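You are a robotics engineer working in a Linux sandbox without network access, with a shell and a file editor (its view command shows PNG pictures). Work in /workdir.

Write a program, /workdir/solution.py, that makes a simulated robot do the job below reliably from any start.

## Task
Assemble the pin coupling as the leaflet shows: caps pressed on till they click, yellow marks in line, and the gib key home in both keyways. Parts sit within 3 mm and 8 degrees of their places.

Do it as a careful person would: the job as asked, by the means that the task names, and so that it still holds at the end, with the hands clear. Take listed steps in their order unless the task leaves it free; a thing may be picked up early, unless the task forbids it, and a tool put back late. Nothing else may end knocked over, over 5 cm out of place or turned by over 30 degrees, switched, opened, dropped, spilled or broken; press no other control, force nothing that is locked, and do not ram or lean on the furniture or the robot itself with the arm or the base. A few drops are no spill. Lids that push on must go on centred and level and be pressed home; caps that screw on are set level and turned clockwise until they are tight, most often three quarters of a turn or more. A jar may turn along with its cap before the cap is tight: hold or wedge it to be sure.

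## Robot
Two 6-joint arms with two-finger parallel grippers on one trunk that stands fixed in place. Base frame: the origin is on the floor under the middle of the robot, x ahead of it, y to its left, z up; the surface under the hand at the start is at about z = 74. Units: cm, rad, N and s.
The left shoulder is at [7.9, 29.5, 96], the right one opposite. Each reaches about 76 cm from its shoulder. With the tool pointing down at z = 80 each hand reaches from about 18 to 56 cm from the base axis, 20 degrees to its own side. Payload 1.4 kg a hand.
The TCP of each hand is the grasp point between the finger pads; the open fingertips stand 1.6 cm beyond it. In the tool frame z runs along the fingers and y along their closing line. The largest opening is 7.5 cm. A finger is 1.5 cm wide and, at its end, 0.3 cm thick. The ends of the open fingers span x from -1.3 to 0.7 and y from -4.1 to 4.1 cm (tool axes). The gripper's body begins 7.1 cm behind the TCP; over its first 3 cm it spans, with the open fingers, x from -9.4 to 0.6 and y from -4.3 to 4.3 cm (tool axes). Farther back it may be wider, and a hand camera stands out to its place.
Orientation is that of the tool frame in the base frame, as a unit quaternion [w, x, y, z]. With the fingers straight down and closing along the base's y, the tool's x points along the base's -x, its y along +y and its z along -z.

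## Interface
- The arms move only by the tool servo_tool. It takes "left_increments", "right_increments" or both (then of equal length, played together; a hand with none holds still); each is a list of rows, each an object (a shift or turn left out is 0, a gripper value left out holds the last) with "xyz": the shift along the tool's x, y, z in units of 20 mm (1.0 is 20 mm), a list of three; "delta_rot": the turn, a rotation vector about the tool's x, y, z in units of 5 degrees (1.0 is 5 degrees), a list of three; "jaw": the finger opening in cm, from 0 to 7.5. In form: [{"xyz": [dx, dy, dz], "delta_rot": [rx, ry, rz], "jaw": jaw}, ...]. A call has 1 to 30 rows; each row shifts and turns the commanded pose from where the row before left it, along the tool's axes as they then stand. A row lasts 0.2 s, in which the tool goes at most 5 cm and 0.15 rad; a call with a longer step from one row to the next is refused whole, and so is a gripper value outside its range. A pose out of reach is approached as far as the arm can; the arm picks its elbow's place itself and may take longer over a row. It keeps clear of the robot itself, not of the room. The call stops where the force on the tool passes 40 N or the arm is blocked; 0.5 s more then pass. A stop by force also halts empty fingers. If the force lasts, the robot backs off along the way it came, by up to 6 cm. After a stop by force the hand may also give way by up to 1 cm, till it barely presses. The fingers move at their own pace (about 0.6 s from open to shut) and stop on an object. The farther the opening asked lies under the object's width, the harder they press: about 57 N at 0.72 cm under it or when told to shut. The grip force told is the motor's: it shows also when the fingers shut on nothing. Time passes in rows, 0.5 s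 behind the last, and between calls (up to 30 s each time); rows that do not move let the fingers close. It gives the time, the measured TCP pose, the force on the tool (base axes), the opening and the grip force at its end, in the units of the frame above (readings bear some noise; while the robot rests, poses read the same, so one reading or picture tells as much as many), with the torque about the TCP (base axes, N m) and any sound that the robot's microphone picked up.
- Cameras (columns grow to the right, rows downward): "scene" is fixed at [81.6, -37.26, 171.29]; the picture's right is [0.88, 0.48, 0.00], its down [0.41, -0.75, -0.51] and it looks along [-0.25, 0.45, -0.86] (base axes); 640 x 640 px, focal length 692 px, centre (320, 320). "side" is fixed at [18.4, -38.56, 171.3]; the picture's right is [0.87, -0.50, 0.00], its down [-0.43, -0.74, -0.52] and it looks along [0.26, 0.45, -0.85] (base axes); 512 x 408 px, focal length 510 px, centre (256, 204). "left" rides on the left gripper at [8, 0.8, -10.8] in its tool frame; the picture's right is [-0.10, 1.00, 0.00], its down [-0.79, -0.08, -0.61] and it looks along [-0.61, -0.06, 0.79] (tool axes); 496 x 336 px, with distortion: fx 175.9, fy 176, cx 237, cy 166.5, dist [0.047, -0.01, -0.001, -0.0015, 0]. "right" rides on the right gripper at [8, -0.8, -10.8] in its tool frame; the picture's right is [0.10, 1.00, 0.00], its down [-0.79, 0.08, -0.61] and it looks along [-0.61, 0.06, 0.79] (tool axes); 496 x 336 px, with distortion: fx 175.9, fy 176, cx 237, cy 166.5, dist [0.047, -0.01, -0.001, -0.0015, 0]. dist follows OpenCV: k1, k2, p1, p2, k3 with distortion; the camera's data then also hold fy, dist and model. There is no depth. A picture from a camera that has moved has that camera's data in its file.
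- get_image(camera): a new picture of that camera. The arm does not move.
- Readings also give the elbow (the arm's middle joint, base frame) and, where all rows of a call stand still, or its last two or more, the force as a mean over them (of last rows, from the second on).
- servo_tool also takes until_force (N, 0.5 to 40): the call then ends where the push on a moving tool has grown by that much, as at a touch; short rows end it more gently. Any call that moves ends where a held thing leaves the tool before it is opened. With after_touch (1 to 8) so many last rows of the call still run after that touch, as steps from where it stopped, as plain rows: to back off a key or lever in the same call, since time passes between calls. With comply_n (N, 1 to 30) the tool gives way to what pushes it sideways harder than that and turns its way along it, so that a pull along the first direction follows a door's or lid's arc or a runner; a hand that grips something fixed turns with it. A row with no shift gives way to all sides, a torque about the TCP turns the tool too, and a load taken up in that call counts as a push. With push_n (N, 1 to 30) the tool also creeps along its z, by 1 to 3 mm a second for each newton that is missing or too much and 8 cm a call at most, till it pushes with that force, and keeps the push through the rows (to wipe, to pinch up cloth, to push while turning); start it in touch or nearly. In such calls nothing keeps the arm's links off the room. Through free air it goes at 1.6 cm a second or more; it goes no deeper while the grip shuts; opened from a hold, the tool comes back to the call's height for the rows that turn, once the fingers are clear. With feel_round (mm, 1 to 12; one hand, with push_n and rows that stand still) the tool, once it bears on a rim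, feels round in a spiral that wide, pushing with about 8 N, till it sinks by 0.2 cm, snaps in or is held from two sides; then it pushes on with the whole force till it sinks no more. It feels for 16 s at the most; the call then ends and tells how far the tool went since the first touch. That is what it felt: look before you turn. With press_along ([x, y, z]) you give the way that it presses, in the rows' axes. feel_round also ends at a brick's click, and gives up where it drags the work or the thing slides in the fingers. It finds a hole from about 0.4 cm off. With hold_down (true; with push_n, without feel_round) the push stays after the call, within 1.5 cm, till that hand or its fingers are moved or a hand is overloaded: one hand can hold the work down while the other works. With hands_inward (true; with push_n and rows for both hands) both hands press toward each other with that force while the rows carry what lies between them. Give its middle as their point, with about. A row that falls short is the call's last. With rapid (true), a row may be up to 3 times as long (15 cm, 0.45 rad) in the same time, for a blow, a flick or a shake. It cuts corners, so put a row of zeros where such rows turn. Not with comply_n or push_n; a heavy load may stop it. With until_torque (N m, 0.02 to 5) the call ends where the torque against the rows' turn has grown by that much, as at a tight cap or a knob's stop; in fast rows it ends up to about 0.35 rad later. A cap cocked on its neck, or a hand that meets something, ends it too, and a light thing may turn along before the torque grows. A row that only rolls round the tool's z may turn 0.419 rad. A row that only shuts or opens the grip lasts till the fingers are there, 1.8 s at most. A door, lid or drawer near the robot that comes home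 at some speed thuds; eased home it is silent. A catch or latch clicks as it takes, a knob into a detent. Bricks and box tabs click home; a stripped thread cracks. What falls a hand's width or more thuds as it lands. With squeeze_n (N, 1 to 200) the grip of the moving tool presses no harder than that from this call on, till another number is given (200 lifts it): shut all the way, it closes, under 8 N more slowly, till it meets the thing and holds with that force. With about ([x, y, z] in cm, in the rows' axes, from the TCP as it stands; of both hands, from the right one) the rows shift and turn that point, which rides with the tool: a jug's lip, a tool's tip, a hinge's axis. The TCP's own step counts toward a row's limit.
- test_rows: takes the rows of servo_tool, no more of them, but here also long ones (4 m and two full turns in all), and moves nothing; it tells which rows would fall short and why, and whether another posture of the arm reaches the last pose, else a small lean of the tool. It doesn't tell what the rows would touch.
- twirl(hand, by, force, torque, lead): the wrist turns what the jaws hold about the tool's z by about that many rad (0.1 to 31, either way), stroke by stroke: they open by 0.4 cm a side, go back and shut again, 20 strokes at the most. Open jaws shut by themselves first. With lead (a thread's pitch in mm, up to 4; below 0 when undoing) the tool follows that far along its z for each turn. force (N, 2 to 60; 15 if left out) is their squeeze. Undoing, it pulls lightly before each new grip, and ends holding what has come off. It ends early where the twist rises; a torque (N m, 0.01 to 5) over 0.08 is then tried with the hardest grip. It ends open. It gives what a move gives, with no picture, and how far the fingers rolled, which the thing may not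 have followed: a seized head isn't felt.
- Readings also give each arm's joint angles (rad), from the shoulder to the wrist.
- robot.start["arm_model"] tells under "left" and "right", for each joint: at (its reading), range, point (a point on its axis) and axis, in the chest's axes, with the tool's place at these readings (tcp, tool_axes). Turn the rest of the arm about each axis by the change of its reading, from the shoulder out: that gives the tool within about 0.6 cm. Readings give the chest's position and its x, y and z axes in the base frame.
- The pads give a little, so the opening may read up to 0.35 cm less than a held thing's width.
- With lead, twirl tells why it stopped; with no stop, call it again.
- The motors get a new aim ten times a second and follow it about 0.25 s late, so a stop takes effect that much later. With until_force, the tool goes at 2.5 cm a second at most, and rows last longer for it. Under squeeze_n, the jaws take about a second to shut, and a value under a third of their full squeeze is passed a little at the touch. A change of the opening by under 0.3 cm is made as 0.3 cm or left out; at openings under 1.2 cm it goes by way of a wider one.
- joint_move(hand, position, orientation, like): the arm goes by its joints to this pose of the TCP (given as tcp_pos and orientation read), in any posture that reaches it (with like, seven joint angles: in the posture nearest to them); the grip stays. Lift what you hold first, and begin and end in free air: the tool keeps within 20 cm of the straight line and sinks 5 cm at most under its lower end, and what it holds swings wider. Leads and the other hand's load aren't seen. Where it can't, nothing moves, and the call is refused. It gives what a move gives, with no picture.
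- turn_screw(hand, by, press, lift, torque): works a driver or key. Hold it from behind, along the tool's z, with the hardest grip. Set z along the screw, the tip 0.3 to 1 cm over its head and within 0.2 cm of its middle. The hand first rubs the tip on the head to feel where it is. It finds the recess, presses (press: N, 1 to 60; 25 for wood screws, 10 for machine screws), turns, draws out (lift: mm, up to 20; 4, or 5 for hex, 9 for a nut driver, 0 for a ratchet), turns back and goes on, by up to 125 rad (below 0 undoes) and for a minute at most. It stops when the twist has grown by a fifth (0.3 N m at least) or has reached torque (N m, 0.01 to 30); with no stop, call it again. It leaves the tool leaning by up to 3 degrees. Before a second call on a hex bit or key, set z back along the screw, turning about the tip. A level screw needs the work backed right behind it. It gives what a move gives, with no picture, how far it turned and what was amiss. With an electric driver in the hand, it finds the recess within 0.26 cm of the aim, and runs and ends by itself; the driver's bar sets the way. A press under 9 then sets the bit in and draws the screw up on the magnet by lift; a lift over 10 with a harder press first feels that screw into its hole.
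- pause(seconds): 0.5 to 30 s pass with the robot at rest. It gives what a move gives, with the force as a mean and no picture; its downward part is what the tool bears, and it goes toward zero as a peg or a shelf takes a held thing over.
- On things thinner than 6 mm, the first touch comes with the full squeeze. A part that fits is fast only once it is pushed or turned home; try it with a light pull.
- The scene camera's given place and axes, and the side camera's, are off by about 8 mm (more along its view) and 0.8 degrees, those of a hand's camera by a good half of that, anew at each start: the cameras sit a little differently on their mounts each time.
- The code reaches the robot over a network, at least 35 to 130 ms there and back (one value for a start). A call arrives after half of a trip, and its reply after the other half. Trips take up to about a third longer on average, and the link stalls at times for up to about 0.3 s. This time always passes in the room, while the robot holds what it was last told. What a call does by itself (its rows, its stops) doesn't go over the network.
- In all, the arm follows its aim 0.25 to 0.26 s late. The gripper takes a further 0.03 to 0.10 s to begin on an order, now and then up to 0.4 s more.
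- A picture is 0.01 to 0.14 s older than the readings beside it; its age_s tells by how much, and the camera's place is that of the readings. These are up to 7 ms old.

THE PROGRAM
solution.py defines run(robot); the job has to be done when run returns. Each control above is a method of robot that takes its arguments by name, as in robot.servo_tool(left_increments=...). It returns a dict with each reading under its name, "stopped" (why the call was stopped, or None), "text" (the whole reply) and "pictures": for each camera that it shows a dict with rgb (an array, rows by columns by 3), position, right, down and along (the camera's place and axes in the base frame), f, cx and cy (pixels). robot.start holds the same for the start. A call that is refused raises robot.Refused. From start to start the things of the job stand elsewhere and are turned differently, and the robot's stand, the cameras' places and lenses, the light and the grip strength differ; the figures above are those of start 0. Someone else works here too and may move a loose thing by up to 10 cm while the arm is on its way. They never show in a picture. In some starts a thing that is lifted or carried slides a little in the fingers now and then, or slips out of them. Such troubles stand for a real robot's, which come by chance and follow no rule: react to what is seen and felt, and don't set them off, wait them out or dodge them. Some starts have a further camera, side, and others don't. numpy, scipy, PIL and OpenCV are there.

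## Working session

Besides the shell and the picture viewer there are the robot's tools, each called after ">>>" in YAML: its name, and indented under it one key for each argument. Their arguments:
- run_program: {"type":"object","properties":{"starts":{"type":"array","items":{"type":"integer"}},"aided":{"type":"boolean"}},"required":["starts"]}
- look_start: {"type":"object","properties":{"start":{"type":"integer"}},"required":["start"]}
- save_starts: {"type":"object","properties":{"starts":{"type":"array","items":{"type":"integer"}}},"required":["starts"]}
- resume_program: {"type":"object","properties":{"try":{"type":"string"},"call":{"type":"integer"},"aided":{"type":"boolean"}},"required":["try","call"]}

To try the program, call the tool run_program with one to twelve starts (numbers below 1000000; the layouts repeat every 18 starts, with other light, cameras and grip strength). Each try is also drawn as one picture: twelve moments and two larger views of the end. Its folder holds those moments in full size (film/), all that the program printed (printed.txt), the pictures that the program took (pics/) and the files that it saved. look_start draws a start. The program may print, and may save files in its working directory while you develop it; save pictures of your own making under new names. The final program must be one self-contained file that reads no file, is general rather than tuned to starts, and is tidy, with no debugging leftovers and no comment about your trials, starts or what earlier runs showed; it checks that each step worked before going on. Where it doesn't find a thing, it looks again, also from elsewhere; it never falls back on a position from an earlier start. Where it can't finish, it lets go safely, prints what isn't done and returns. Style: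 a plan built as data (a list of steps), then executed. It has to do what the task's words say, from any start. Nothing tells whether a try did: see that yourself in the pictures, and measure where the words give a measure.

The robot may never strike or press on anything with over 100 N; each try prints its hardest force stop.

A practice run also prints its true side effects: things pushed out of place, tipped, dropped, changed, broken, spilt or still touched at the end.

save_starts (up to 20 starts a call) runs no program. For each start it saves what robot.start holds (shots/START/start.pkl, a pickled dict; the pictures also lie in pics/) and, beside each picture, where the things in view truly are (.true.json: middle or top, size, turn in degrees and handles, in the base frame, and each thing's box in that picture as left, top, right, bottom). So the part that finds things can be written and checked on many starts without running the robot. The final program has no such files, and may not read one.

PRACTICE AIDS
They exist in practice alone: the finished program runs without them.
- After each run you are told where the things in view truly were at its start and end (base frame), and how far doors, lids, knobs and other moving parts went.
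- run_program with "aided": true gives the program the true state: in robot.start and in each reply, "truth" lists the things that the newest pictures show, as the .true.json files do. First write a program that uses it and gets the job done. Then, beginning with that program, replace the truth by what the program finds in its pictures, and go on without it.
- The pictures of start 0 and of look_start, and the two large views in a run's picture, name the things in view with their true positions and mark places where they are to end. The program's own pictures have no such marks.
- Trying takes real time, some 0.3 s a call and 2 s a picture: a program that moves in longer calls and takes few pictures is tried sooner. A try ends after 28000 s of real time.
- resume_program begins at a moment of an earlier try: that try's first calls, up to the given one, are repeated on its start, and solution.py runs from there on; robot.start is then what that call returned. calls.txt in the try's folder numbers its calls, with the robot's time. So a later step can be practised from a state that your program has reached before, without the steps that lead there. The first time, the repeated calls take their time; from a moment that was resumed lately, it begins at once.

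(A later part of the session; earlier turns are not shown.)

```bash
cd /workdir; cat p/70_scene.py
```

```text
# ---------------------------------------------------------------- the scene

FAIR_RATE, GOOD_RATE, FINGER_RATE, MOST_SURPRISE = 0.23, 0.35, 0.6, 30
POOR_MERIT, DOUBTFUL_MERIT, LEAST_MERIT, GOOD_MERIT = 0.6, 0.75, 0.9, 1.0
CLEAR_MERIT, FAIR_MERIT, SURE_MERIT = 1.15, 1.25, 1.7


class Scene:
    """The things and the hands, kept up to date from pictures."""

    def __init__(self, robot):
        self.robot, self.belief, self.things, self.table_colours = robot, Belief(), [], {}
        self.ends = (-56.0, 56.0)     # how far the table is known to go to the right and to the left
        self.edge = np.float32([(15, -70), (90, -70), (90, 70), (15, 70)])
        self.bare = np.zeros((0, 3))  # points at which the table's top was seen
        self.lost = []                # and near which parts went missing
        self.upset = False            # whether any has so far
        self.empty = []               # points at which a close look showed no part
        self.shunned = []             # hands and tool poses with which the present step went wrong
        self.begun = []               # kinds and seats: where that step may have left a part
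        self.hands = {name: Hand(self.belief, name, robot.start) for name in SIDES}
        self.cameras = {name: hand.camera for name, hand in self.hands.items()}
        for name, picture in robot.start["pictures"].items():
            if name not in self.cameras:
                axes = Rotation.from_matrix(np.c_[picture["right"], picture["down"], picture["along"]])
                self.cameras[name] = Frame(self.belief, pose(picture["position"], axes.as_matrix()),
                                           spread_of(0.7, 0.7, 1.3, 0.7, 0.7, 0.7))

    def all(self, *kinds):
        return [thing for thing in self.things if thing.kind in kinds]

    def doubts(self, thing):
        """How many reasons there are not to count on a thing."""
        troubles = sum(norm(T[:3, 3] - thing.middle) < 3 for _, T in self.shunned) * (thing.state == "loose")
        return 0 if thing.state in ("held", "seated") else troubles + (not thing.is_sure)

    def lacks(self, kinds):
        return [kind for kind in kinds if sum(not self.doubts(thing) for thing in self.all(kind)) < kind.count]

    def add(self, kind, local, spread, parent=None):
        self.things.append(Thing(self.belief, kind, local, spread, parent))
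        return self.things[-1]

    def on(self, thing):
        return [other for other in self.things if other.parent is thing]

    def forget(self, thing):
        for other in self.on(thing):
            other.attach(None)
        self.things.remove(thing)
        self.belief.drop(thing)

    def weed(self):
        """Forgets what is in doubt of the kinds of which enough are known."""
        for thing in [thing for thing in self.things if thing.state == "loose" and not thing.is_sure and not self.lacks([thing.kind])]:
            self.forget(thing)

    def racks_under(self, thing):
        return [rack for rack in self.all(*RACKS) if rack.kind.shape.distance(carry(inv(rack.T), [thing.T[:3, 3]]))[0] < 0.5]

    def lose(self, thing):
        """Forgets a part that isn't where it was, with the rack that it stood in and all that is on that."""
        racks = set(self.racks_under(thing))
        self.lost.append(np.r_[thing.middle[:2], TABLE + 1])
        self.upset = True
        for other in [other for other in self.things if other is thing or racks & set(self.racks_under(other))]:
            self.forget(other)

    def failures(self, hand, T):
        """How often the present step has gone wrong with a hand about a pose."""
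        return sum(math.exp(-norm((T - there)[:3, 3] / 4) ** 2 - norm((T - there)[:3, :3] / 0.5) ** 2)
                   for who, there in self.shunned if who is hand)

    def inland(self, point):
        """How far a point is within the table's edge."""
        return cv2.pointPolygonTest(self.edge, point[:2].tolist(), True)

    def ground_at(self, point):
        """The height of the large things' top at a point."""
        heights = [TABLE]
        for thing in self.all(UPPER, *FIXTURES):
            over = carry(inv(thing.T), [[*point[:2], TABLE + 50]])
            for solid in thing.kind.shape.solids:
                near, far = solid.span(over, -Z[None], 0)
                heights += [TABLE + 50 - near[0]] * bool(far[0] > near[0])
        return max(heights)

    def grounds(self, view, uv, height):
        """The heights of the surfaces on which a thing may stand whose middle, that high over them, shows there."""
        levels = TABLE + np.array([0, PLATE_TOP, 1.17, 1.4, 2.0, FLANGE_TOP, FLANGE_TOP + 2.4])
        return [z for z in levels if any(abs(self.ground_at(p) - z) < 0.11 for p in view.on_plane(uv + disc(3, 3), z + height))]

    def placed(self, but=None):
        return [(thing.kind.shape, thing.T) for thing in self.things if thing is not but]

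    def picture(self, camera, picture=None, keep=False):
        """Takes a picture. One to keep gets a frame of its own, which stays when the hand moves on."""
        frame = self.cameras[camera]
        view = View(picture or self.robot.get_image(camera=camera)["pictures"][camera], frame.copy() if keep else frame)
        shapes = [(hand.shape, hand.T) for hand in self.hands.values()]
        shapes += [(arm_shape(hand.side, hand.true_q), pose()) for name, hand in self.hands.items() if name != camera]
        view.robot = [(shape, inv(view.frame.T) @ T) for shape, T in shapes]
        view.balance(view.paint(shapes + self.placed(), 4), self.table_colours.setdefault(camera, []))
        return view

    def blockers(self, view, shape, T, but=None):
        return view.before(shape, T, self.placed(but) + view.robot_shapes())

    def sight(self, view, thing, spread=None):
        """Fits a thing in a picture, within its doubt or a smaller spread, and learns from the fit if it is sound."""
        shape, A = thing.kind.shape, thing.rates_from(view.frame)
        fit = view.fit(shape, thing.T, A @ self.belief.P @ A.T if spread is None else spread, self.blockers(view, shape, thing.T, thing))
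        if fit and fit.rate > (GOOD_RATE if fit.loose else FAIR_RATE) and fit.surprise < MOST_SURPRISE:
            self.belief.absorb(A, fit.H, fit.g)
            view.seen[thing] = fit
        return view.seen.get(thing)

    def sight_fingers(self, view, hand):
        """Learns where a hand's camera sits from its fingers, which at first may be well nearer or farther than told."""
        A = hand.rates_from(view.frame)
        starts = [shifted(hand.T, far * view.frame.T[:3, 2]) for far in ([0] if hand.finger_looks else np.arange(-2.4, 2, 0.6))]
        fits = [(view.fit(hand.shape, T, A @ self.belief.P @ A.T, []), T) for T in starts]
        rate, fit, T = max([(fit.rate, fit, T) for fit, T in fits if fit], key=first, default=(0, None, None))
        if rate > FINGER_RATE:
            self.belief.absorb(A, fit.H, fit.g + fit.H @ twist_of(inv(hand.T) @ T))
            hand.finger_looks += 1

    def mind_slide(self, view, hand):
        """Lets the held part slide up or down in the fingers if the hand's picture fits that clearly better."""
        thing, shape, slide = hand.held, hand.held.kind.shape, level_spread(hand.held.T, 0.05, 0.5, 0.5, 0.4)
        blockers, spread = self.blockers(view, shape, thing.T, thing), thing.doubt(view.frame)
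        stayed, slid = (view.fit(shape, thing.T, spread + more, blockers) for more in (0, slide))
        if stayed and slid and slid.rate > max(GOOD_RATE, stayed.rate + 0.15):
            thing.loosen(slide)
            hand.allow_slip(0.05, 1, 0.1)
            return True
        return False

    def near(self, point, reach):
        return [thing for thing in self.things if thing.kind.holds and norm(thing.middle - point) < reach]

    def look(self, camera, *wanted, keep=False):
        """Takes a picture and learns from the large things in it and from the wanted ones."""
        view, hand = self.picture(camera, keep=keep), self.hands.get(camera)
        if hand and not hand.held and hand.width > 1.2 and hand.finger_looks < 16:
            self.sight_fingers(view, hand)
        if hand and hand.held:
            self.mind_slide(view, hand)
        for thing in dict.fromkeys(self.all(BASE) + self.all(UPPER, *FIXTURES) + list(wanted)):
            if view.shows(view.pixels(carry(thing.T, thing.kind.shape.corners))).any():
                self.sight(view, thing)
        return view
```

```bash
cd /workdir; pkill -f "for s in"; ps aux | grep -v grep | grep -E "capi|for s" | head -3; cat p/72_search.py
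```

```text
agent     7893  0.0  0.0   7696  3256 ?        S    23:42   0:00 timeout 280 python3 capi.py 015_start94 cap buffer pin
agent     7899  0.0  0.0   7696  3236 ?        S    23:42   0:00 timeout 280 python3 capi.py 015_start103 cap buffer pin


# ---------------------------------------------------------------- finding things

NOTHING = 0.0, None, None, None
SNUG = spread_of(0.1, 0.1, 0.1, 1, 1, 1)
LEAST_FILL = 0.2
TURNS = np.radians(np.arange(0, 360, 4))
GRID = np.stack(np.meshgrid(np.arange(10, 110), np.arange(-90, 90), TABLE, indexing="ij"), -1)[:, :, 0]


def best_match(plan, inner, outer, yaws):
    """How well and where on a map of the GRID one box stands out from a larger one; each has a middle x and half sizes."""
    x, y = np.mgrid[-30:31, -30:31].astype(np.float32)
    found = []
    for yaw in np.radians(yaws):
        u, v = x * math.cos(yaw) + y * math.sin(yaw), y * math.cos(yaw) - x * math.sin(yaw)
        under, around = (ramp(length - abs(u - at), -0.5, 0.5) * ramp(width - abs(v), -0.5, 0.5) for at, length, width in (inner, outer))
        around -= under
        match = cv2.filter2D(plan, -1, under / under.sum() - around / around.sum(), borderType=cv2.BORDER_CONSTANT)
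        found.append((match.max(), pose(GRID[np.unravel_index(match.argmax(), match.shape)], turn(yaw * Z))))
    return max(found, key=first)


def resting(kind, middle, ground, *angles):
    """The pose of a thing on the ground with its middle over a point, at a roll, tilt and yaw in degrees."""
    R = Rotation.from_euler("zyz", angles, degrees=True).as_matrix()
    return pose(np.r_[(middle - R @ kind.shape.middle)[:2], ground - (kind.shape.corners @ R[2]).min()], R)


def is_upright(T):
    return T[2, 2] > math.cos(rad(28))


def lies_flat(kind, T):
    return min(abs(deg(angle_between(T[:3, 2], Z)) - abs(tilt)) for tilt in kind.rests) < 0.6


def rarity(kind, T):
    """The merit by which a pose has to be better than an upright one to be taken instead."""
    return 0.06 * (T[2, 2] < 0.99) + 0.1 * (not lies_flat(kind, T))


@dataclass(eq=False)
class Seat:
    """A place for a part: a pose in a parent frame."""
    parent: Frame
    local: np.ndarray
    rims: tuple = ()       # how high over its place the part is at each rim that it passes on its way in
    bite: float = 0.0      # and when it has caught, so that it may be pressed
    force: float = 0.0     # with which it has to be pressed home
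    clicks: bool = False
    lean: float = 0.0      # by which the part has room to lean in it

    @property
    def T(self):
        return self.parent.T @ self.local if self.parent else self.local

    @property
    def depth(self):
        return max(self.rims, default=0.0)

    def over(self, height):
        return self.T @ pose(height * Z) if self.rims else shifted(self.T, height * Z)

    def turned(self, angle):
        return replace(self, local=self.local @ spun(angle))

    def leant(self, share=1.0):
        """The place of a part that leans back by a share of its room. Leaning forward, the key is hard to grip."""
        pivot = pose(self.depth / 2 * Z)
        return replace(self, local=self.local @ pivot @ pose(R=turn(share * self.lean * X)) @ inv(pivot))

    def leanings(self):
        return [self.leant(share) for share in ((1, 0, -1) if self.lean else (0,))]

    def heights(self):
        """The places of a part that has stuck on its way in."""
        return [replace(self, local=self.local @ pose(height * Z), rims=(max(self.depth - height, 0.0),))
                for height in np.arange(0.4, self.depth + 0.1, 0.2)]


def sockets_for(scene, kind, but=None):
    """The free places in the racks where such a part can stand."""
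    seats = [Seat(rack, pose((x, 0, z)), (depth,), depth - 0.3, lean=rad(leans[kind.name]))
             for rack in scene.all(*RACKS) for x, z, depth, leans in rack.kind.sockets if kind.name in leans]
    return [seat for seat in seats if set(scene.near(carry(seat.T, kind.shape.middle), 1.5)) <= {but}]


def keyway_scores(view, shaft, blockers):
    """For each of the TURNS of a shaft that was fitted in a picture, how much of its keyway then shows."""
    T = view.shown(view.seen[shaft])
    T = T @ spun(-azimuth(T[:3, 0]))
    plain, scores = view.outline(PLAIN_SHAFT, T, blockers, 0.7), np.zeros(len(TURNS))
    top = plain.points[:, 2] > 6.1
    for i, angle in enumerate(TURNS if top.sum() >= 8 else ()):
        line = view.outline(KEYWAY, T @ spun(angle), blockers, 0.8)
        if len(line.uv):
            own = ((cdist(line.uv, plain.uv) > 1.5) | (abs(line.normals @ plain.normals.T) < 0.8)).all(1)
            scores[i] = 0.8 * (view.support(line) - 0.25) @ (own * np.where(line.points[:, 2] > 6.19, 1, 0.1))
        rim, gap = view.support(plain)[top], unit(plain.points[top, :2]) @ spun(angle)[:2, 1] > 0.955
        scores[i] += 0.7 * (rim.mean() - rim[gap]).sum()
    return scores


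class Volume:
    """The space round a point over some ground: how surely pictures show a part's colour there, and the room that it has."""

    def __init__(self, search, kind, point, ground):
        self.kind, self.point, self.ground, self.step = kind, point, ground, 0.07 * (1 + kind.shape.radius)
        self.corner = np.r_[point[:2] - 22 * self.step, ground - 0.3]
        grid = self.corner + self.step * np.moveaxis(np.mgrid[:45, :45, :24], 0, -1)
        self.votes = search.votes(kind, grid.reshape(-1, 45, 3)).reshape(grid.shape[:3])
        self.gaps = search.gaps(grid.reshape(-1, 3)).reshape(grid.shape[:3])
        self.points = np.vstack([kind.shape.skin, kind.shape.core[:len(kind.shape.skin)]]) - kind.shape.middle

    def fill(self, middles, turns, leaning=False):
        """How well the part fills what the pictures show, up to 1, for some places of its middle and turns."""
        at = np.moveaxis(middles[:, None] + self.points @ turns.transpose(0, 2, 1) - self.corner, -1, 0) / self.step
        gap = map_coordinates(self.gaps, at, order=1, cval=4).min(1)
        return map_coordinates(self.votes, at, order=1, cval=-1).mean(1) - np.maximum(-0.1 - gap, 0) - leaning * np.maximum(gap, 0)

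    def placed(self, rows):
        """The middles and turns for rows of x, y, roll, tilt and yaw."""
        turns = Rotation.from_euler("zyz", rows[:, 2:], degrees=True).as_matrix()
        return np.c_[rows[:, :2], self.ground + ((self.kind.shape.middle - self.kind.shape.corners) @ turns[:, 2].T).max(0)], turns

    def climb(self, start, spread, tries):
        """The row about a start that fills best."""
        rng, fine = np.random.default_rng(0), np.minimum(spread, (0.5, 0.5, 0, 12, 25))
        rows = start + rng.normal(size=(tries, 5)) * spread
        for share in (0.6, 0.35, 0.2, 0.1, 0):
            best = rows[np.argsort(-self.fill(*self.placed(rows), spread[3] > 0))[:12]]
            rows = np.vstack([best, np.repeat(best, 12, 0) + share * fine * rng.normal(size=(144, 5))])
        return best[0]

    def poses(self):
        """The best poses for each way to rest or to lean, with either end ahead."""
        kind, wide = self.kind, 0.4 * self.kind.shape.radius + 0.2
        for roll, tilt, leaning in product(kind.rolls, kind.rests, (0, 1) if self.gaps[11:-11, 11:-11, 3:].min() < 0.5 else (0,)):
            rows = [self.climb(np.r_[self.point[:2], roll, tilt, 0], (wide, wide, 0, 20 * leaning, 180 * bool(tilt % 180 or leaning)), 1200)]
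            if tilt % 180 and not kind.two_way:
                other_end = np.r_[rows[0][:3], 180 - rows[0][3] if leaning else tilt, rows[0][4] + 180]
                rows.append(self.climb(other_end, (0.4, 0.4, 0, 8 * leaning, 8), 200))
            for middle, R in zip(*self.placed(np.array(rows))):
                yield pose(middle - R @ kind.shape.middle, R)


class Search:
    """Finds what is missing from the scene in some pictures. A thing that is in question counts as missing."""

    def __init__(self, scene, views, in_question=None):
        self.scene, self.views, self.thing, self.masks = scene, views, in_question, {}

    @property
    def known(self):
        return [thing for thing in self.scene.things if thing is not self.thing]

    def blockers(self, view, kind, T):
        return self.scene.blockers(view, kind.shape, T, self.thing)

    def gaps(self, points):
        """How far each of some points is from the known things."""
        middle = points.mean(0)
        reach = norm(points - middle, axis=1).max() + 4
        return np.min([np.full(len(points), 4.0)] + [thing.kind.shape.distance(carry(inv(thing.T), points))
                      for thing in self.known if norm(thing.middle - middle) < thing.kind.shape.radius + reach], axis=0)

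    def can_rest(self, kind, T):
        """Whether such a thing at T is on the table, keeps out of the known things, and has one to lean on if it leans."""
        gap = self.gaps(carry(T, kind.shape.core)).min()
        return self.scene.inland(carry(T, kind.shape.middle)) > 1 and -0.3 < gap < (math.inf if lies_flat(kind, T) else 0.9)

    def cover(self, view, things, robot=False):
        """The mask of some things, and of the robot."""
        key = view, robot, self.scene.belief.stamp, *things
        if key not in self.masks:
            placed = [(thing.kind.shape, thing.T) for thing in things] + view.robot_shapes() * robot
            self.masks = dict(list(self.masks.items())[-60:] + [(key, view.paint(placed, 2) * np.int16(ONE))])
        return self.masks[key]

    def unexplained(self, view, uv):
        """How surely some pixels show something that isn't known yet."""
        return view.read(view.colours["any"], uv) * (1 - view.read(self.cover(view, self.scene.things, True), uv))

    def alike(self, view, kind):
        """The mask of the known things on which a kind's colour shows."""
        return self.cover(view, [thing for thing in self.known if kind.colour in thing.kind.shows])

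    def votes(self, kind, points):
        """How surely the nearest pictures show an unknown thing of a kind's colour at some rows of points, from -1 to 1."""
        middle, votes = points.mean((0, 1)), np.zeros(points.shape[:2])
        views = sorted((view for view in self.views if view.shows(view.pixels(middle))), key=lambda view: -view.scale(middle))[:6]
        for view in views:
            uv, reach = view.pixels(points), norm(points - middle, axis=2).max()
            vote = (2 * view.read(view.colours[kind.colour], uv) - 1) * (1 - view.read(self.alike(view, kind), uv)) * view.shows(uv)
            behind = view.read(self.cover(view, self.known, True), uv) * vote != 0
            vote[behind] *= view.sees(points[behind], [(shape, T) for shape, T in self.scene.placed(self.thing) + view.robot_shapes()
                                                       if shape.may_hide(T, view.eye, middle, reach)])
            votes += vote * view.scale(middle) / sum(view.scale(middle) for view in views)
        return votes

    def spots(self, view, colour, covers, thinnest, thickest):
        """The middles of patches of a colour, beside some things, whose half widths lie in a range."""
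        mask = (view.colours[colour] - self.cover(view, covers, True) > ONE / 2).astype(np.uint8)
        _, labels, stats, _ = cv2.connectedComponentsWithStats(1 - mask, connectivity=4)
        depth = cv2.distanceTransform(mask | (stats[labels, 4] < 300), cv2.DIST_L2, 5)
        depth = cv2.GaussianBlur(depth, (0, 0), 0.8)
        uv = np.argwhere((depth >= cv2.dilate(depth, np.ones((7, 7)))) & (depth > 1))[:, ::-1]
        found, around = [], np.linspace(0, 2 * math.pi, 24, endpoint=False)
        for u, v in sorted(uv, key=lambda at: -depth[at[1], at[0]]):
            p = view.on_plane((u, v), TABLE + 1)[0]
            half = depth[v, u] / view.scale(p)
            rim = (u, v) + (2 * depth[v, u] + 3) * np.c_[np.cos(around), np.sin(around)]
            if (self.scene.inland(p) > 0 and thinnest < half < thickest
                    and view.read(view.colours[colour], rim).min() < 0.3
                    and all(math.hypot(u - a, v - b) > 2.5 * depth[b, a] for a, b in found)):
                found.append((u, v))
                yield np.array([u, v], float), half

    def merit(self, view, kind, T, fit=None):
        """How well a picture bears out such a thing at T, from about 0 to 2, and how much that counts."""
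        shape, shown = kind.shape, view.shown(fit) if fit else T
        blockers = self.blockers(view, kind, T)
        line = view.outline(shape, T, blockers, 2.0, shown)
        core = view.pixels(carry(shown, shape.core[view.sees(carry(T, shape.core), blockers)]))
        if len(line.uv) < 8 or len(core) < 15:
            return 0.0, 0.0
        share = {name: view.read(colour, core).mean() for name, colour in view.colours.items()}
        fill = ramp(max(share["any"], share["dull"] * (kind is KEY)), 0.1, 0.7) * ramp(share[kind.colour], 0.05, 0.35)
        hull = cv2.convexHull(view.pixels(carry(shown, shape.corners)).astype(np.float32))[:, 0]
        rim = np.vstack([hull + s * (np.roll(hull, 1, 0) - hull) for s in (0.17, 0.5, 0.83)])
        lengths = np.tile(norm(np.roll(hull, 1, 0) - hull, axis=1), 3)
        out = np.tile(unit(hull - np.roll(hull, 1, 0))[:, ::-1] * (1, -1), (3, 1))
        halo = self.unexplained(view, rim + 3 * out) @ lengths / lengths.sum()
        if kind.colour == "grey":
            warmth, around = (view.read(view.colours["warmth"], uv) for uv in (core, rim + 4 * out))
            warmer = ramp(np.median(warmth) - max(np.percentile(around, 35), -0.04), 0.04, 0.13)
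            fill = max(fill, warmer * ramp(share["any"] - share["grey"], 0.5, 0.1)) * ramp(3 * share["red"] + share["tan"], 0.7, 0.3)
        edges = min(view.agreement(line, blur=0.6) / shape.contrast, 1.05)
        merit = edges + fill * (1 - view.read(self.alike(view, kind), core).mean() * ramp(edges, 0.42, 0.2)) - halo
        if kind.mark and view.sees(carry(T, [kind.mark]), blockers)[0]:
            merit += 0.5 * (view.read(view.colours["tan"], view.pixels(carry(shown, kind.mark) + np.c_[disc(0.3, 0.3), np.zeros(5)])).max() - 1)
        for z, up, holed in kind.ends:
            face = np.c_[np.vstack([disc(0.15, 0.15), 0.55 * unit(disc(1.5, 1)[[0, 1, 2, 3, 5, 6, 7, 8]])]), np.full(13, z)]
            wide = up * unit(carry(inv(shown), view.eye) - z * Z)[2] * view.scale(T[:3, 3])
            if wide > 2 and view.sees(carry(T, face), blockers).all():
                middle, ring = np.split(view.read(view.tones, view.pixels(carry(shown, face)))[:, 0], [5])
                merit -= 0.4 * ramp(wide, 2, 5) * abs(ramp(1 - middle.mean() / np.median(ring), 0.1, 0.35) - holed)
        return merit, line.share * len(core) / len(shape.core) * min(view.scale(T[:3, 3]) / 6, 2) ** 2

    def joint_merit(self, kind, T):
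        """The mean merit of a pose in all pictures."""
        merits = []
        for view in self.views:
            line = view.outline(kind.shape, T, self.blockers(view, kind, T), 2.5)
            at = view.sweep(T, line, spread_of(0.12, 0.12, 0.12, 0, 0, 0))[0] if len(line.uv) >= 8 else None
            merits.append((0.0, 0.0) if at is None else self.merit(view, kind, at))
        merits, weights = np.array(merits).T
        return merits @ weights / (weights.sum() + 0.03)

    def fitted(self, kind, T, spread, source=None):
        """The mean merit of a thing fitted near T in each picture, and its pose in the best picture with that picture.
        If T was found in one of them, the other cameras may be off from that one."""
        found = [(0.03, 0.0, T, None)]
        for view in self.views:
            apart = 2 * spread_in(inv(T) @ source.frame.T, source.frame.doubt(view.frame)) if source else 0
            fit = view.fit(kind.shape, T, spread + apart, self.blockers(view, kind, T))
            if fit:
                merit, weight = self.merit(view, kind, fit.T, fit)
                found.append((weight, merit, fit.T, view))
        weights, merits = np.array([entry[:2] for entry in found]).T
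        return merits @ weights / weights.sum(), *found[np.argmax(weights * merits)][2:]

    def guesses(self, view, kind, uv, tilt, roll=0):
        """The poses of such a thing, resting at a tilt and roll, whose edges suit a spot best."""
        ranked, height = [], carry(resting(kind, np.zeros(3), 0, roll, tilt, 0), kind.shape.middle)[2]
        for ground in self.scene.grounds(view, uv, height) if kind.holds else [TABLE]:
            for yaw in range(0, 360, 10 if kind.mark else 20) if tilt % 180 or kind.mark else [0]:
                T = resting(kind, view.on_plane(uv, ground + height)[0], ground, roll, tilt, yaw)
                line = view.outline(kind.shape, T, self.blockers(view, kind, T), 3.0)
                if len(line.uv) >= 6:
                    T, score = view.sweep(T, line, level_spread(T, 0.25 * kind.shape.radius + 0.2, 0))
                    ranked.append((score * line.share ** 0.3, T))
        fits = [view.fit(kind.shape, T, level_spread(T, 0.4, 6), self.blockers(view, kind, T))
                for _, T in sorted(ranked, key=first)[-8 if kind.mark else -3:]]
        rated = [(self.merit(view, kind, fit.T, fit)[0], fit.T) for fit in fits if fit and self.can_rest(kind, fit.T)]
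        return [T for merit, T in rated if merit > max([DOUBTFUL_MERIT] + [other - 0.2 for other, _ in rated])]

    def standing(self, view, kind, uv):
        """The upright pose for a spot that all pictures bear out best: their merit, the kind, the pose and the picture."""
        return max([(self.fitted(kind, T, SNUG, view)[0], kind, T, view) for T in self.guesses(view, kind, uv, 0)],
                   key=first, default=NOTHING)

    def anyhow(self, view, kind, uv, rivals):
        """A list of the same for a part that may also lie or lean, with some rival poses and their pictures."""
        rays = {ground: np.array([view.on_plane(uv + disc(2, 2), ground + height) for height in (0.2, 0.5, 0.9, 1.4)])
                for ground in self.scene.grounds(view, uv, 0.6)}
        volumes = [Volume(self, kind, ray.mean((0, 1)), ground) for ground, ray in rays.items() if np.max(self.votes(kind, ray)) > LEAST_FILL]

        def fill(T):
            return max(volume.fill(carry(T, [kind.shape.middle]), T[None, :3, :3])[0] for volume in volumes)

        poses = [T for volume in volumes for T in volume.poses() if self.can_rest(kind, T) and fill(T) > LEAST_FILL]
        if not poses:
            return []
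        fullest = max(poses, key=fill)
        middle, sources = carry(fullest, kind.shape.middle), sorted(self.views, key=lambda other: -self.merit(other, kind, fullest)[1])[:3]
        poses = [(T, sources[0]) for T in poses] + [(T, source) for source, tilt, roll in product(sources, kind.rests, kind.rolls) if tilt
                                                    for T in self.guesses(source, kind, source.pixels(middle), tilt, roll)]
        return [(self.fitted(kind, T, SNUG, source)[0] - rarity(kind, T) + min(fill(T) - fill(fullest), 0), kind, T, source)
                for T, source in rivals + [entry for entry in poses if fill(entry[0]) > fill(fullest) - 0.2]]

    def explain(self, view, uv, kinds):
        """Adds the thing that accounts best for a spot, if one does, and returns it. Unless that is sure, more is tried."""
        uprights = [kind for kind in kinds if 0 in kind.rests]
        best = merit, kind, T, _ = max([NOTHING] + [self.standing(view, kind, uv) for kind in uprights], key=first)
        if DOUBTFUL_MERIT < merit < SURE_MERIT:
            for other in sorted((other for other in self.views if other is not view), key=lambda other: self.merit(other, kind, T)[1])[-2:]:
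                best = max([best] + [self.standing(other, each, other.pixels(carry(T, kind.shape.middle))) for each in uprights], key=first)
        unsure = best[0] < SURE_MERIT or best[1] is CENTRING or self.scene.upset
        found = [entry for kind in kinds if unsure and not kind.mark for entry in self.anyhow(view, kind, uv, [best[2:]] * (kind is best[1]))]
        merit, kind, T, view = max(found + [best] * all(entry[1] is not best[1] for entry in found), key=first)
        if kind and merit > (LEAST_MERIT if is_upright(T) else DOUBTFUL_MERIT) and all(norm(carry(T, kind.shape.middle) - point) > 1.5 for point in self.scene.empty):
            thing = self.admit(kind, T, level_spread(T, 1.5, 6, *(() if lies_flat(kind, T) else (7, 0.25))), merit, view)
            thing.checked = not self.scene.upset and all(entry[2][2, 2] > 0.99 for entry in found if entry[0] > merit - 0.2)
            return thing
        return None

    def admit(self, kind, T, spread, merit, source=None):
        """Adds a thing. One that lies is held to where it was found, since its highlights would draw a loose fit aside."""
        thing = self.scene.add(kind, T, spread)
        thing.merit = merit
        if not is_upright(T):
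            found = level_spread(T, 1 / source.scale(thing.middle), 3, 2, 0.12)
            self.scene.belief.absorb(thing.rates_from(source.frame), np.linalg.inv(found), np.zeros(6))
        for view in sorted(self.views, key=lambda other: other is not source):
            self.scene.sight(view, thing, level_spread(T, 0.1, 6) if view is source else None)
        return thing

    def find(self, kinds, thinnest, thickest, colour="any"):
        """Looks for some kinds of things on the table or, by their colour, also on other things."""
        for view in self.views if self.scene.lacks(kinds) else ():
            def covers():
                return [thing for thing in self.scene.things if colour in ("any", *thing.kind.shows)]

            for uv, half in list(self.spots(view, colour, covers(), thinnest, thickest)):
                if self.scene.lacks(kinds) and view.read(self.cover(view, covers(), True), uv + disc(4, 1)).mean() < 0.8:
                    patch = uv + disc(math.ceil(half * view.scale(view.on_plane(uv, TABLE)[0])), 1)
                    self.explain(view, uv, [kind for kind in kinds if view.read(view.colours[kind.colour], patch).mean() > 0.25])

    def find_table(self):
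        """Finds the table's ends, and the leaflet as the place of its size where no picture shows the table."""
        bare = np.zeros(GRID.shape[:2], np.float32)
        for view in self.views:
            uv = view.pixels(GRID)
            bare = np.maximum(bare, view.shows(uv) * (1 - view.read(view.colours["any"], uv)))
        top = cv2.morphologyEx(np.uint8(bare > 0.8), cv2.MORPH_OPEN, np.ones((3, 3))) > 0
        wide = GRID[0, top.sum(0) > 12, 1]
        self.scene.ends, self.scene.bare = (wide.min() + 1, wide.max() - 1), GRID[bare > 0.8]
        self.scene.edge = cv2.convexHull(np.float32(GRID[top][:, :2]))
        match, T = best_match(-bare, (6, 6, 21.2), (4.5, 7.5, 24), range(-99, 100, 3))
        if match > 0.5:
            self.admit(LEAFLET, T, level_spread(T, 1.5, 2), SURE_MERIT)

    def wood_map(self):
        """For each point of the GRID, how surely the pictures show unknown wood just over it, from -1 to 1."""
        votes, weights = 0.0, 1.0
        for view in self.views:
            uv = view.pixels(GRID + 1.1 * Z)
            free = view.shows(uv) * (1 - view.read(self.cover(view, self.scene.things, True), uv))
            weight = free * (view.f[0] / norm(GRID - view.eye, axis=-1)) ** 2
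            votes, weights = votes + weight * (2 * view.read(view.colours["tan"], uv) - 1), weights + weight
        return (votes / weights).astype(np.float32)

    def find_racks(self):
        """Finds where the missing racks stand, and then which is which."""
        kinds, places = self.scene.lacks(RACKS), []
        for rack in self.scene.all(*kinds):
            self.scene.forget(rack)
        plan = self.wood_map()
        for _ in kinds:
            match, T = best_match(plan, (0, 9.5, 2.4), (0, 12.5, 4.0), range(0, 180, 3))
            plan[(abs(carry(inv(T), GRID)[..., :2]) < (10.5, 3.2)).all(-1)] = 0
            places += [T] * bool(match > 0.6)
        fits = [{kind: max((self.fitted(kind, T @ V, level_spread(T, 0.6, 3)) for V in (pose(), spun(math.pi))), key=first) for kind in kinds}
                for T in places]
        order = max(permutations(kinds, len(places)), key=lambda order: sum(fit[kind][0] for fit, kind in zip(fits, order)))
        for fit, kind in zip(fits, order):
            merit, T, view = fit[kind]
            if merit > GOOD_MERIT:
                self.admit(kind, T, level_spread(T, 0.6, 2), merit, view)

    def best_of(self, kind, places):
        return max([(self.joint_merit(kind, place.T), place) for place in places], key=first, default=(0.0, None))

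    def find_at(self, kind, choices):
        """Looks for parts of a kind, for one in each of some lists of places."""
        for merit, place in sorted((self.best_of(kind, places) for places in choices), key=first, reverse=True):
            spread = (0.25, 12, 2 + deg(place.lean) / 6, 0.03) if kind is KEY else (0.25, 3, 0.15, 0.03)
            if merit > DOUBTFUL_MERIT and self.scene.lacks([kind]):
                merit, T, view = self.fitted(kind, place.T, level_spread(place.T, *spread))
                if merit > GOOD_MERIT:
                    thing = self.admit(kind, T, level_spread(T, *spread), merit, view)
                    thing.depth, thing.checked = place.depth, True

    def find_in_racks(self, kind):
        sockets = [socket for socket in sockets_for(self.scene, kind) if not socket.lean or self.joint_merit(kind, socket.T) > 0.35]
        turns = TURNS[::4] if kind.keyed else [0]
        self.find_at(kind, [[place for angle in turns for place in socket.turned(angle).leanings()] for socket in sockets])

    def worth(self):
        """The mean merit in the pictures of the thing in question, and how much that counts."""
        thing = self.thing
        merits, weights = np.array([self.merit(view, thing.kind, thing.T, view.seen.get(thing)) for view in self.views]).T
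        return merits @ weights / (weights.sum() + 1e-6), weights.sum()

    def review(self, things):
        """Forgets those of some things that the pictures show not to be there."""
        for thing in things:
            merit, weight = Search(self.scene, self.views, thing).worth()
            if weight > 0.3 and merit < POOR_MERIT:
                self.scene.forget(thing)
            elif weight > 0.3:
                thing.merit = merit

    def find_all(self):
        self.review([thing for thing in self.scene.things if thing.state == "loose" or thing.kind in RACKS])
        for kind, seat in self.scene.begun:
            if self.scene.lacks([kind]) and not set(self.scene.near(carry(seat.T, kind.shape.middle), 2.5)) & set(self.scene.all(kind)):
                self.find_at(kind, [[seat] + seat.heights()])
        self.find([BASE, UPPER], 2, 9)
        if not self.scene.all(LEAFLET):
            self.find_table()
        self.find_racks()
        for kind in self.scene.lacks(PARTS):
            self.find_in_racks(kind)
        self.find([SHAFT, CENTRING, PIN, BUFFER, CAP, *self.scene.lacks([WASHER, KEY])], 0.2, 2)
        for kind in PARTS[1:]:
            self.find([kind], 0.25, 2, kind.colour)
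        self.review([thing for thing in self.scene.things if thing.state == "loose" and not thing.is_sure])
        self.scene.weed()
```

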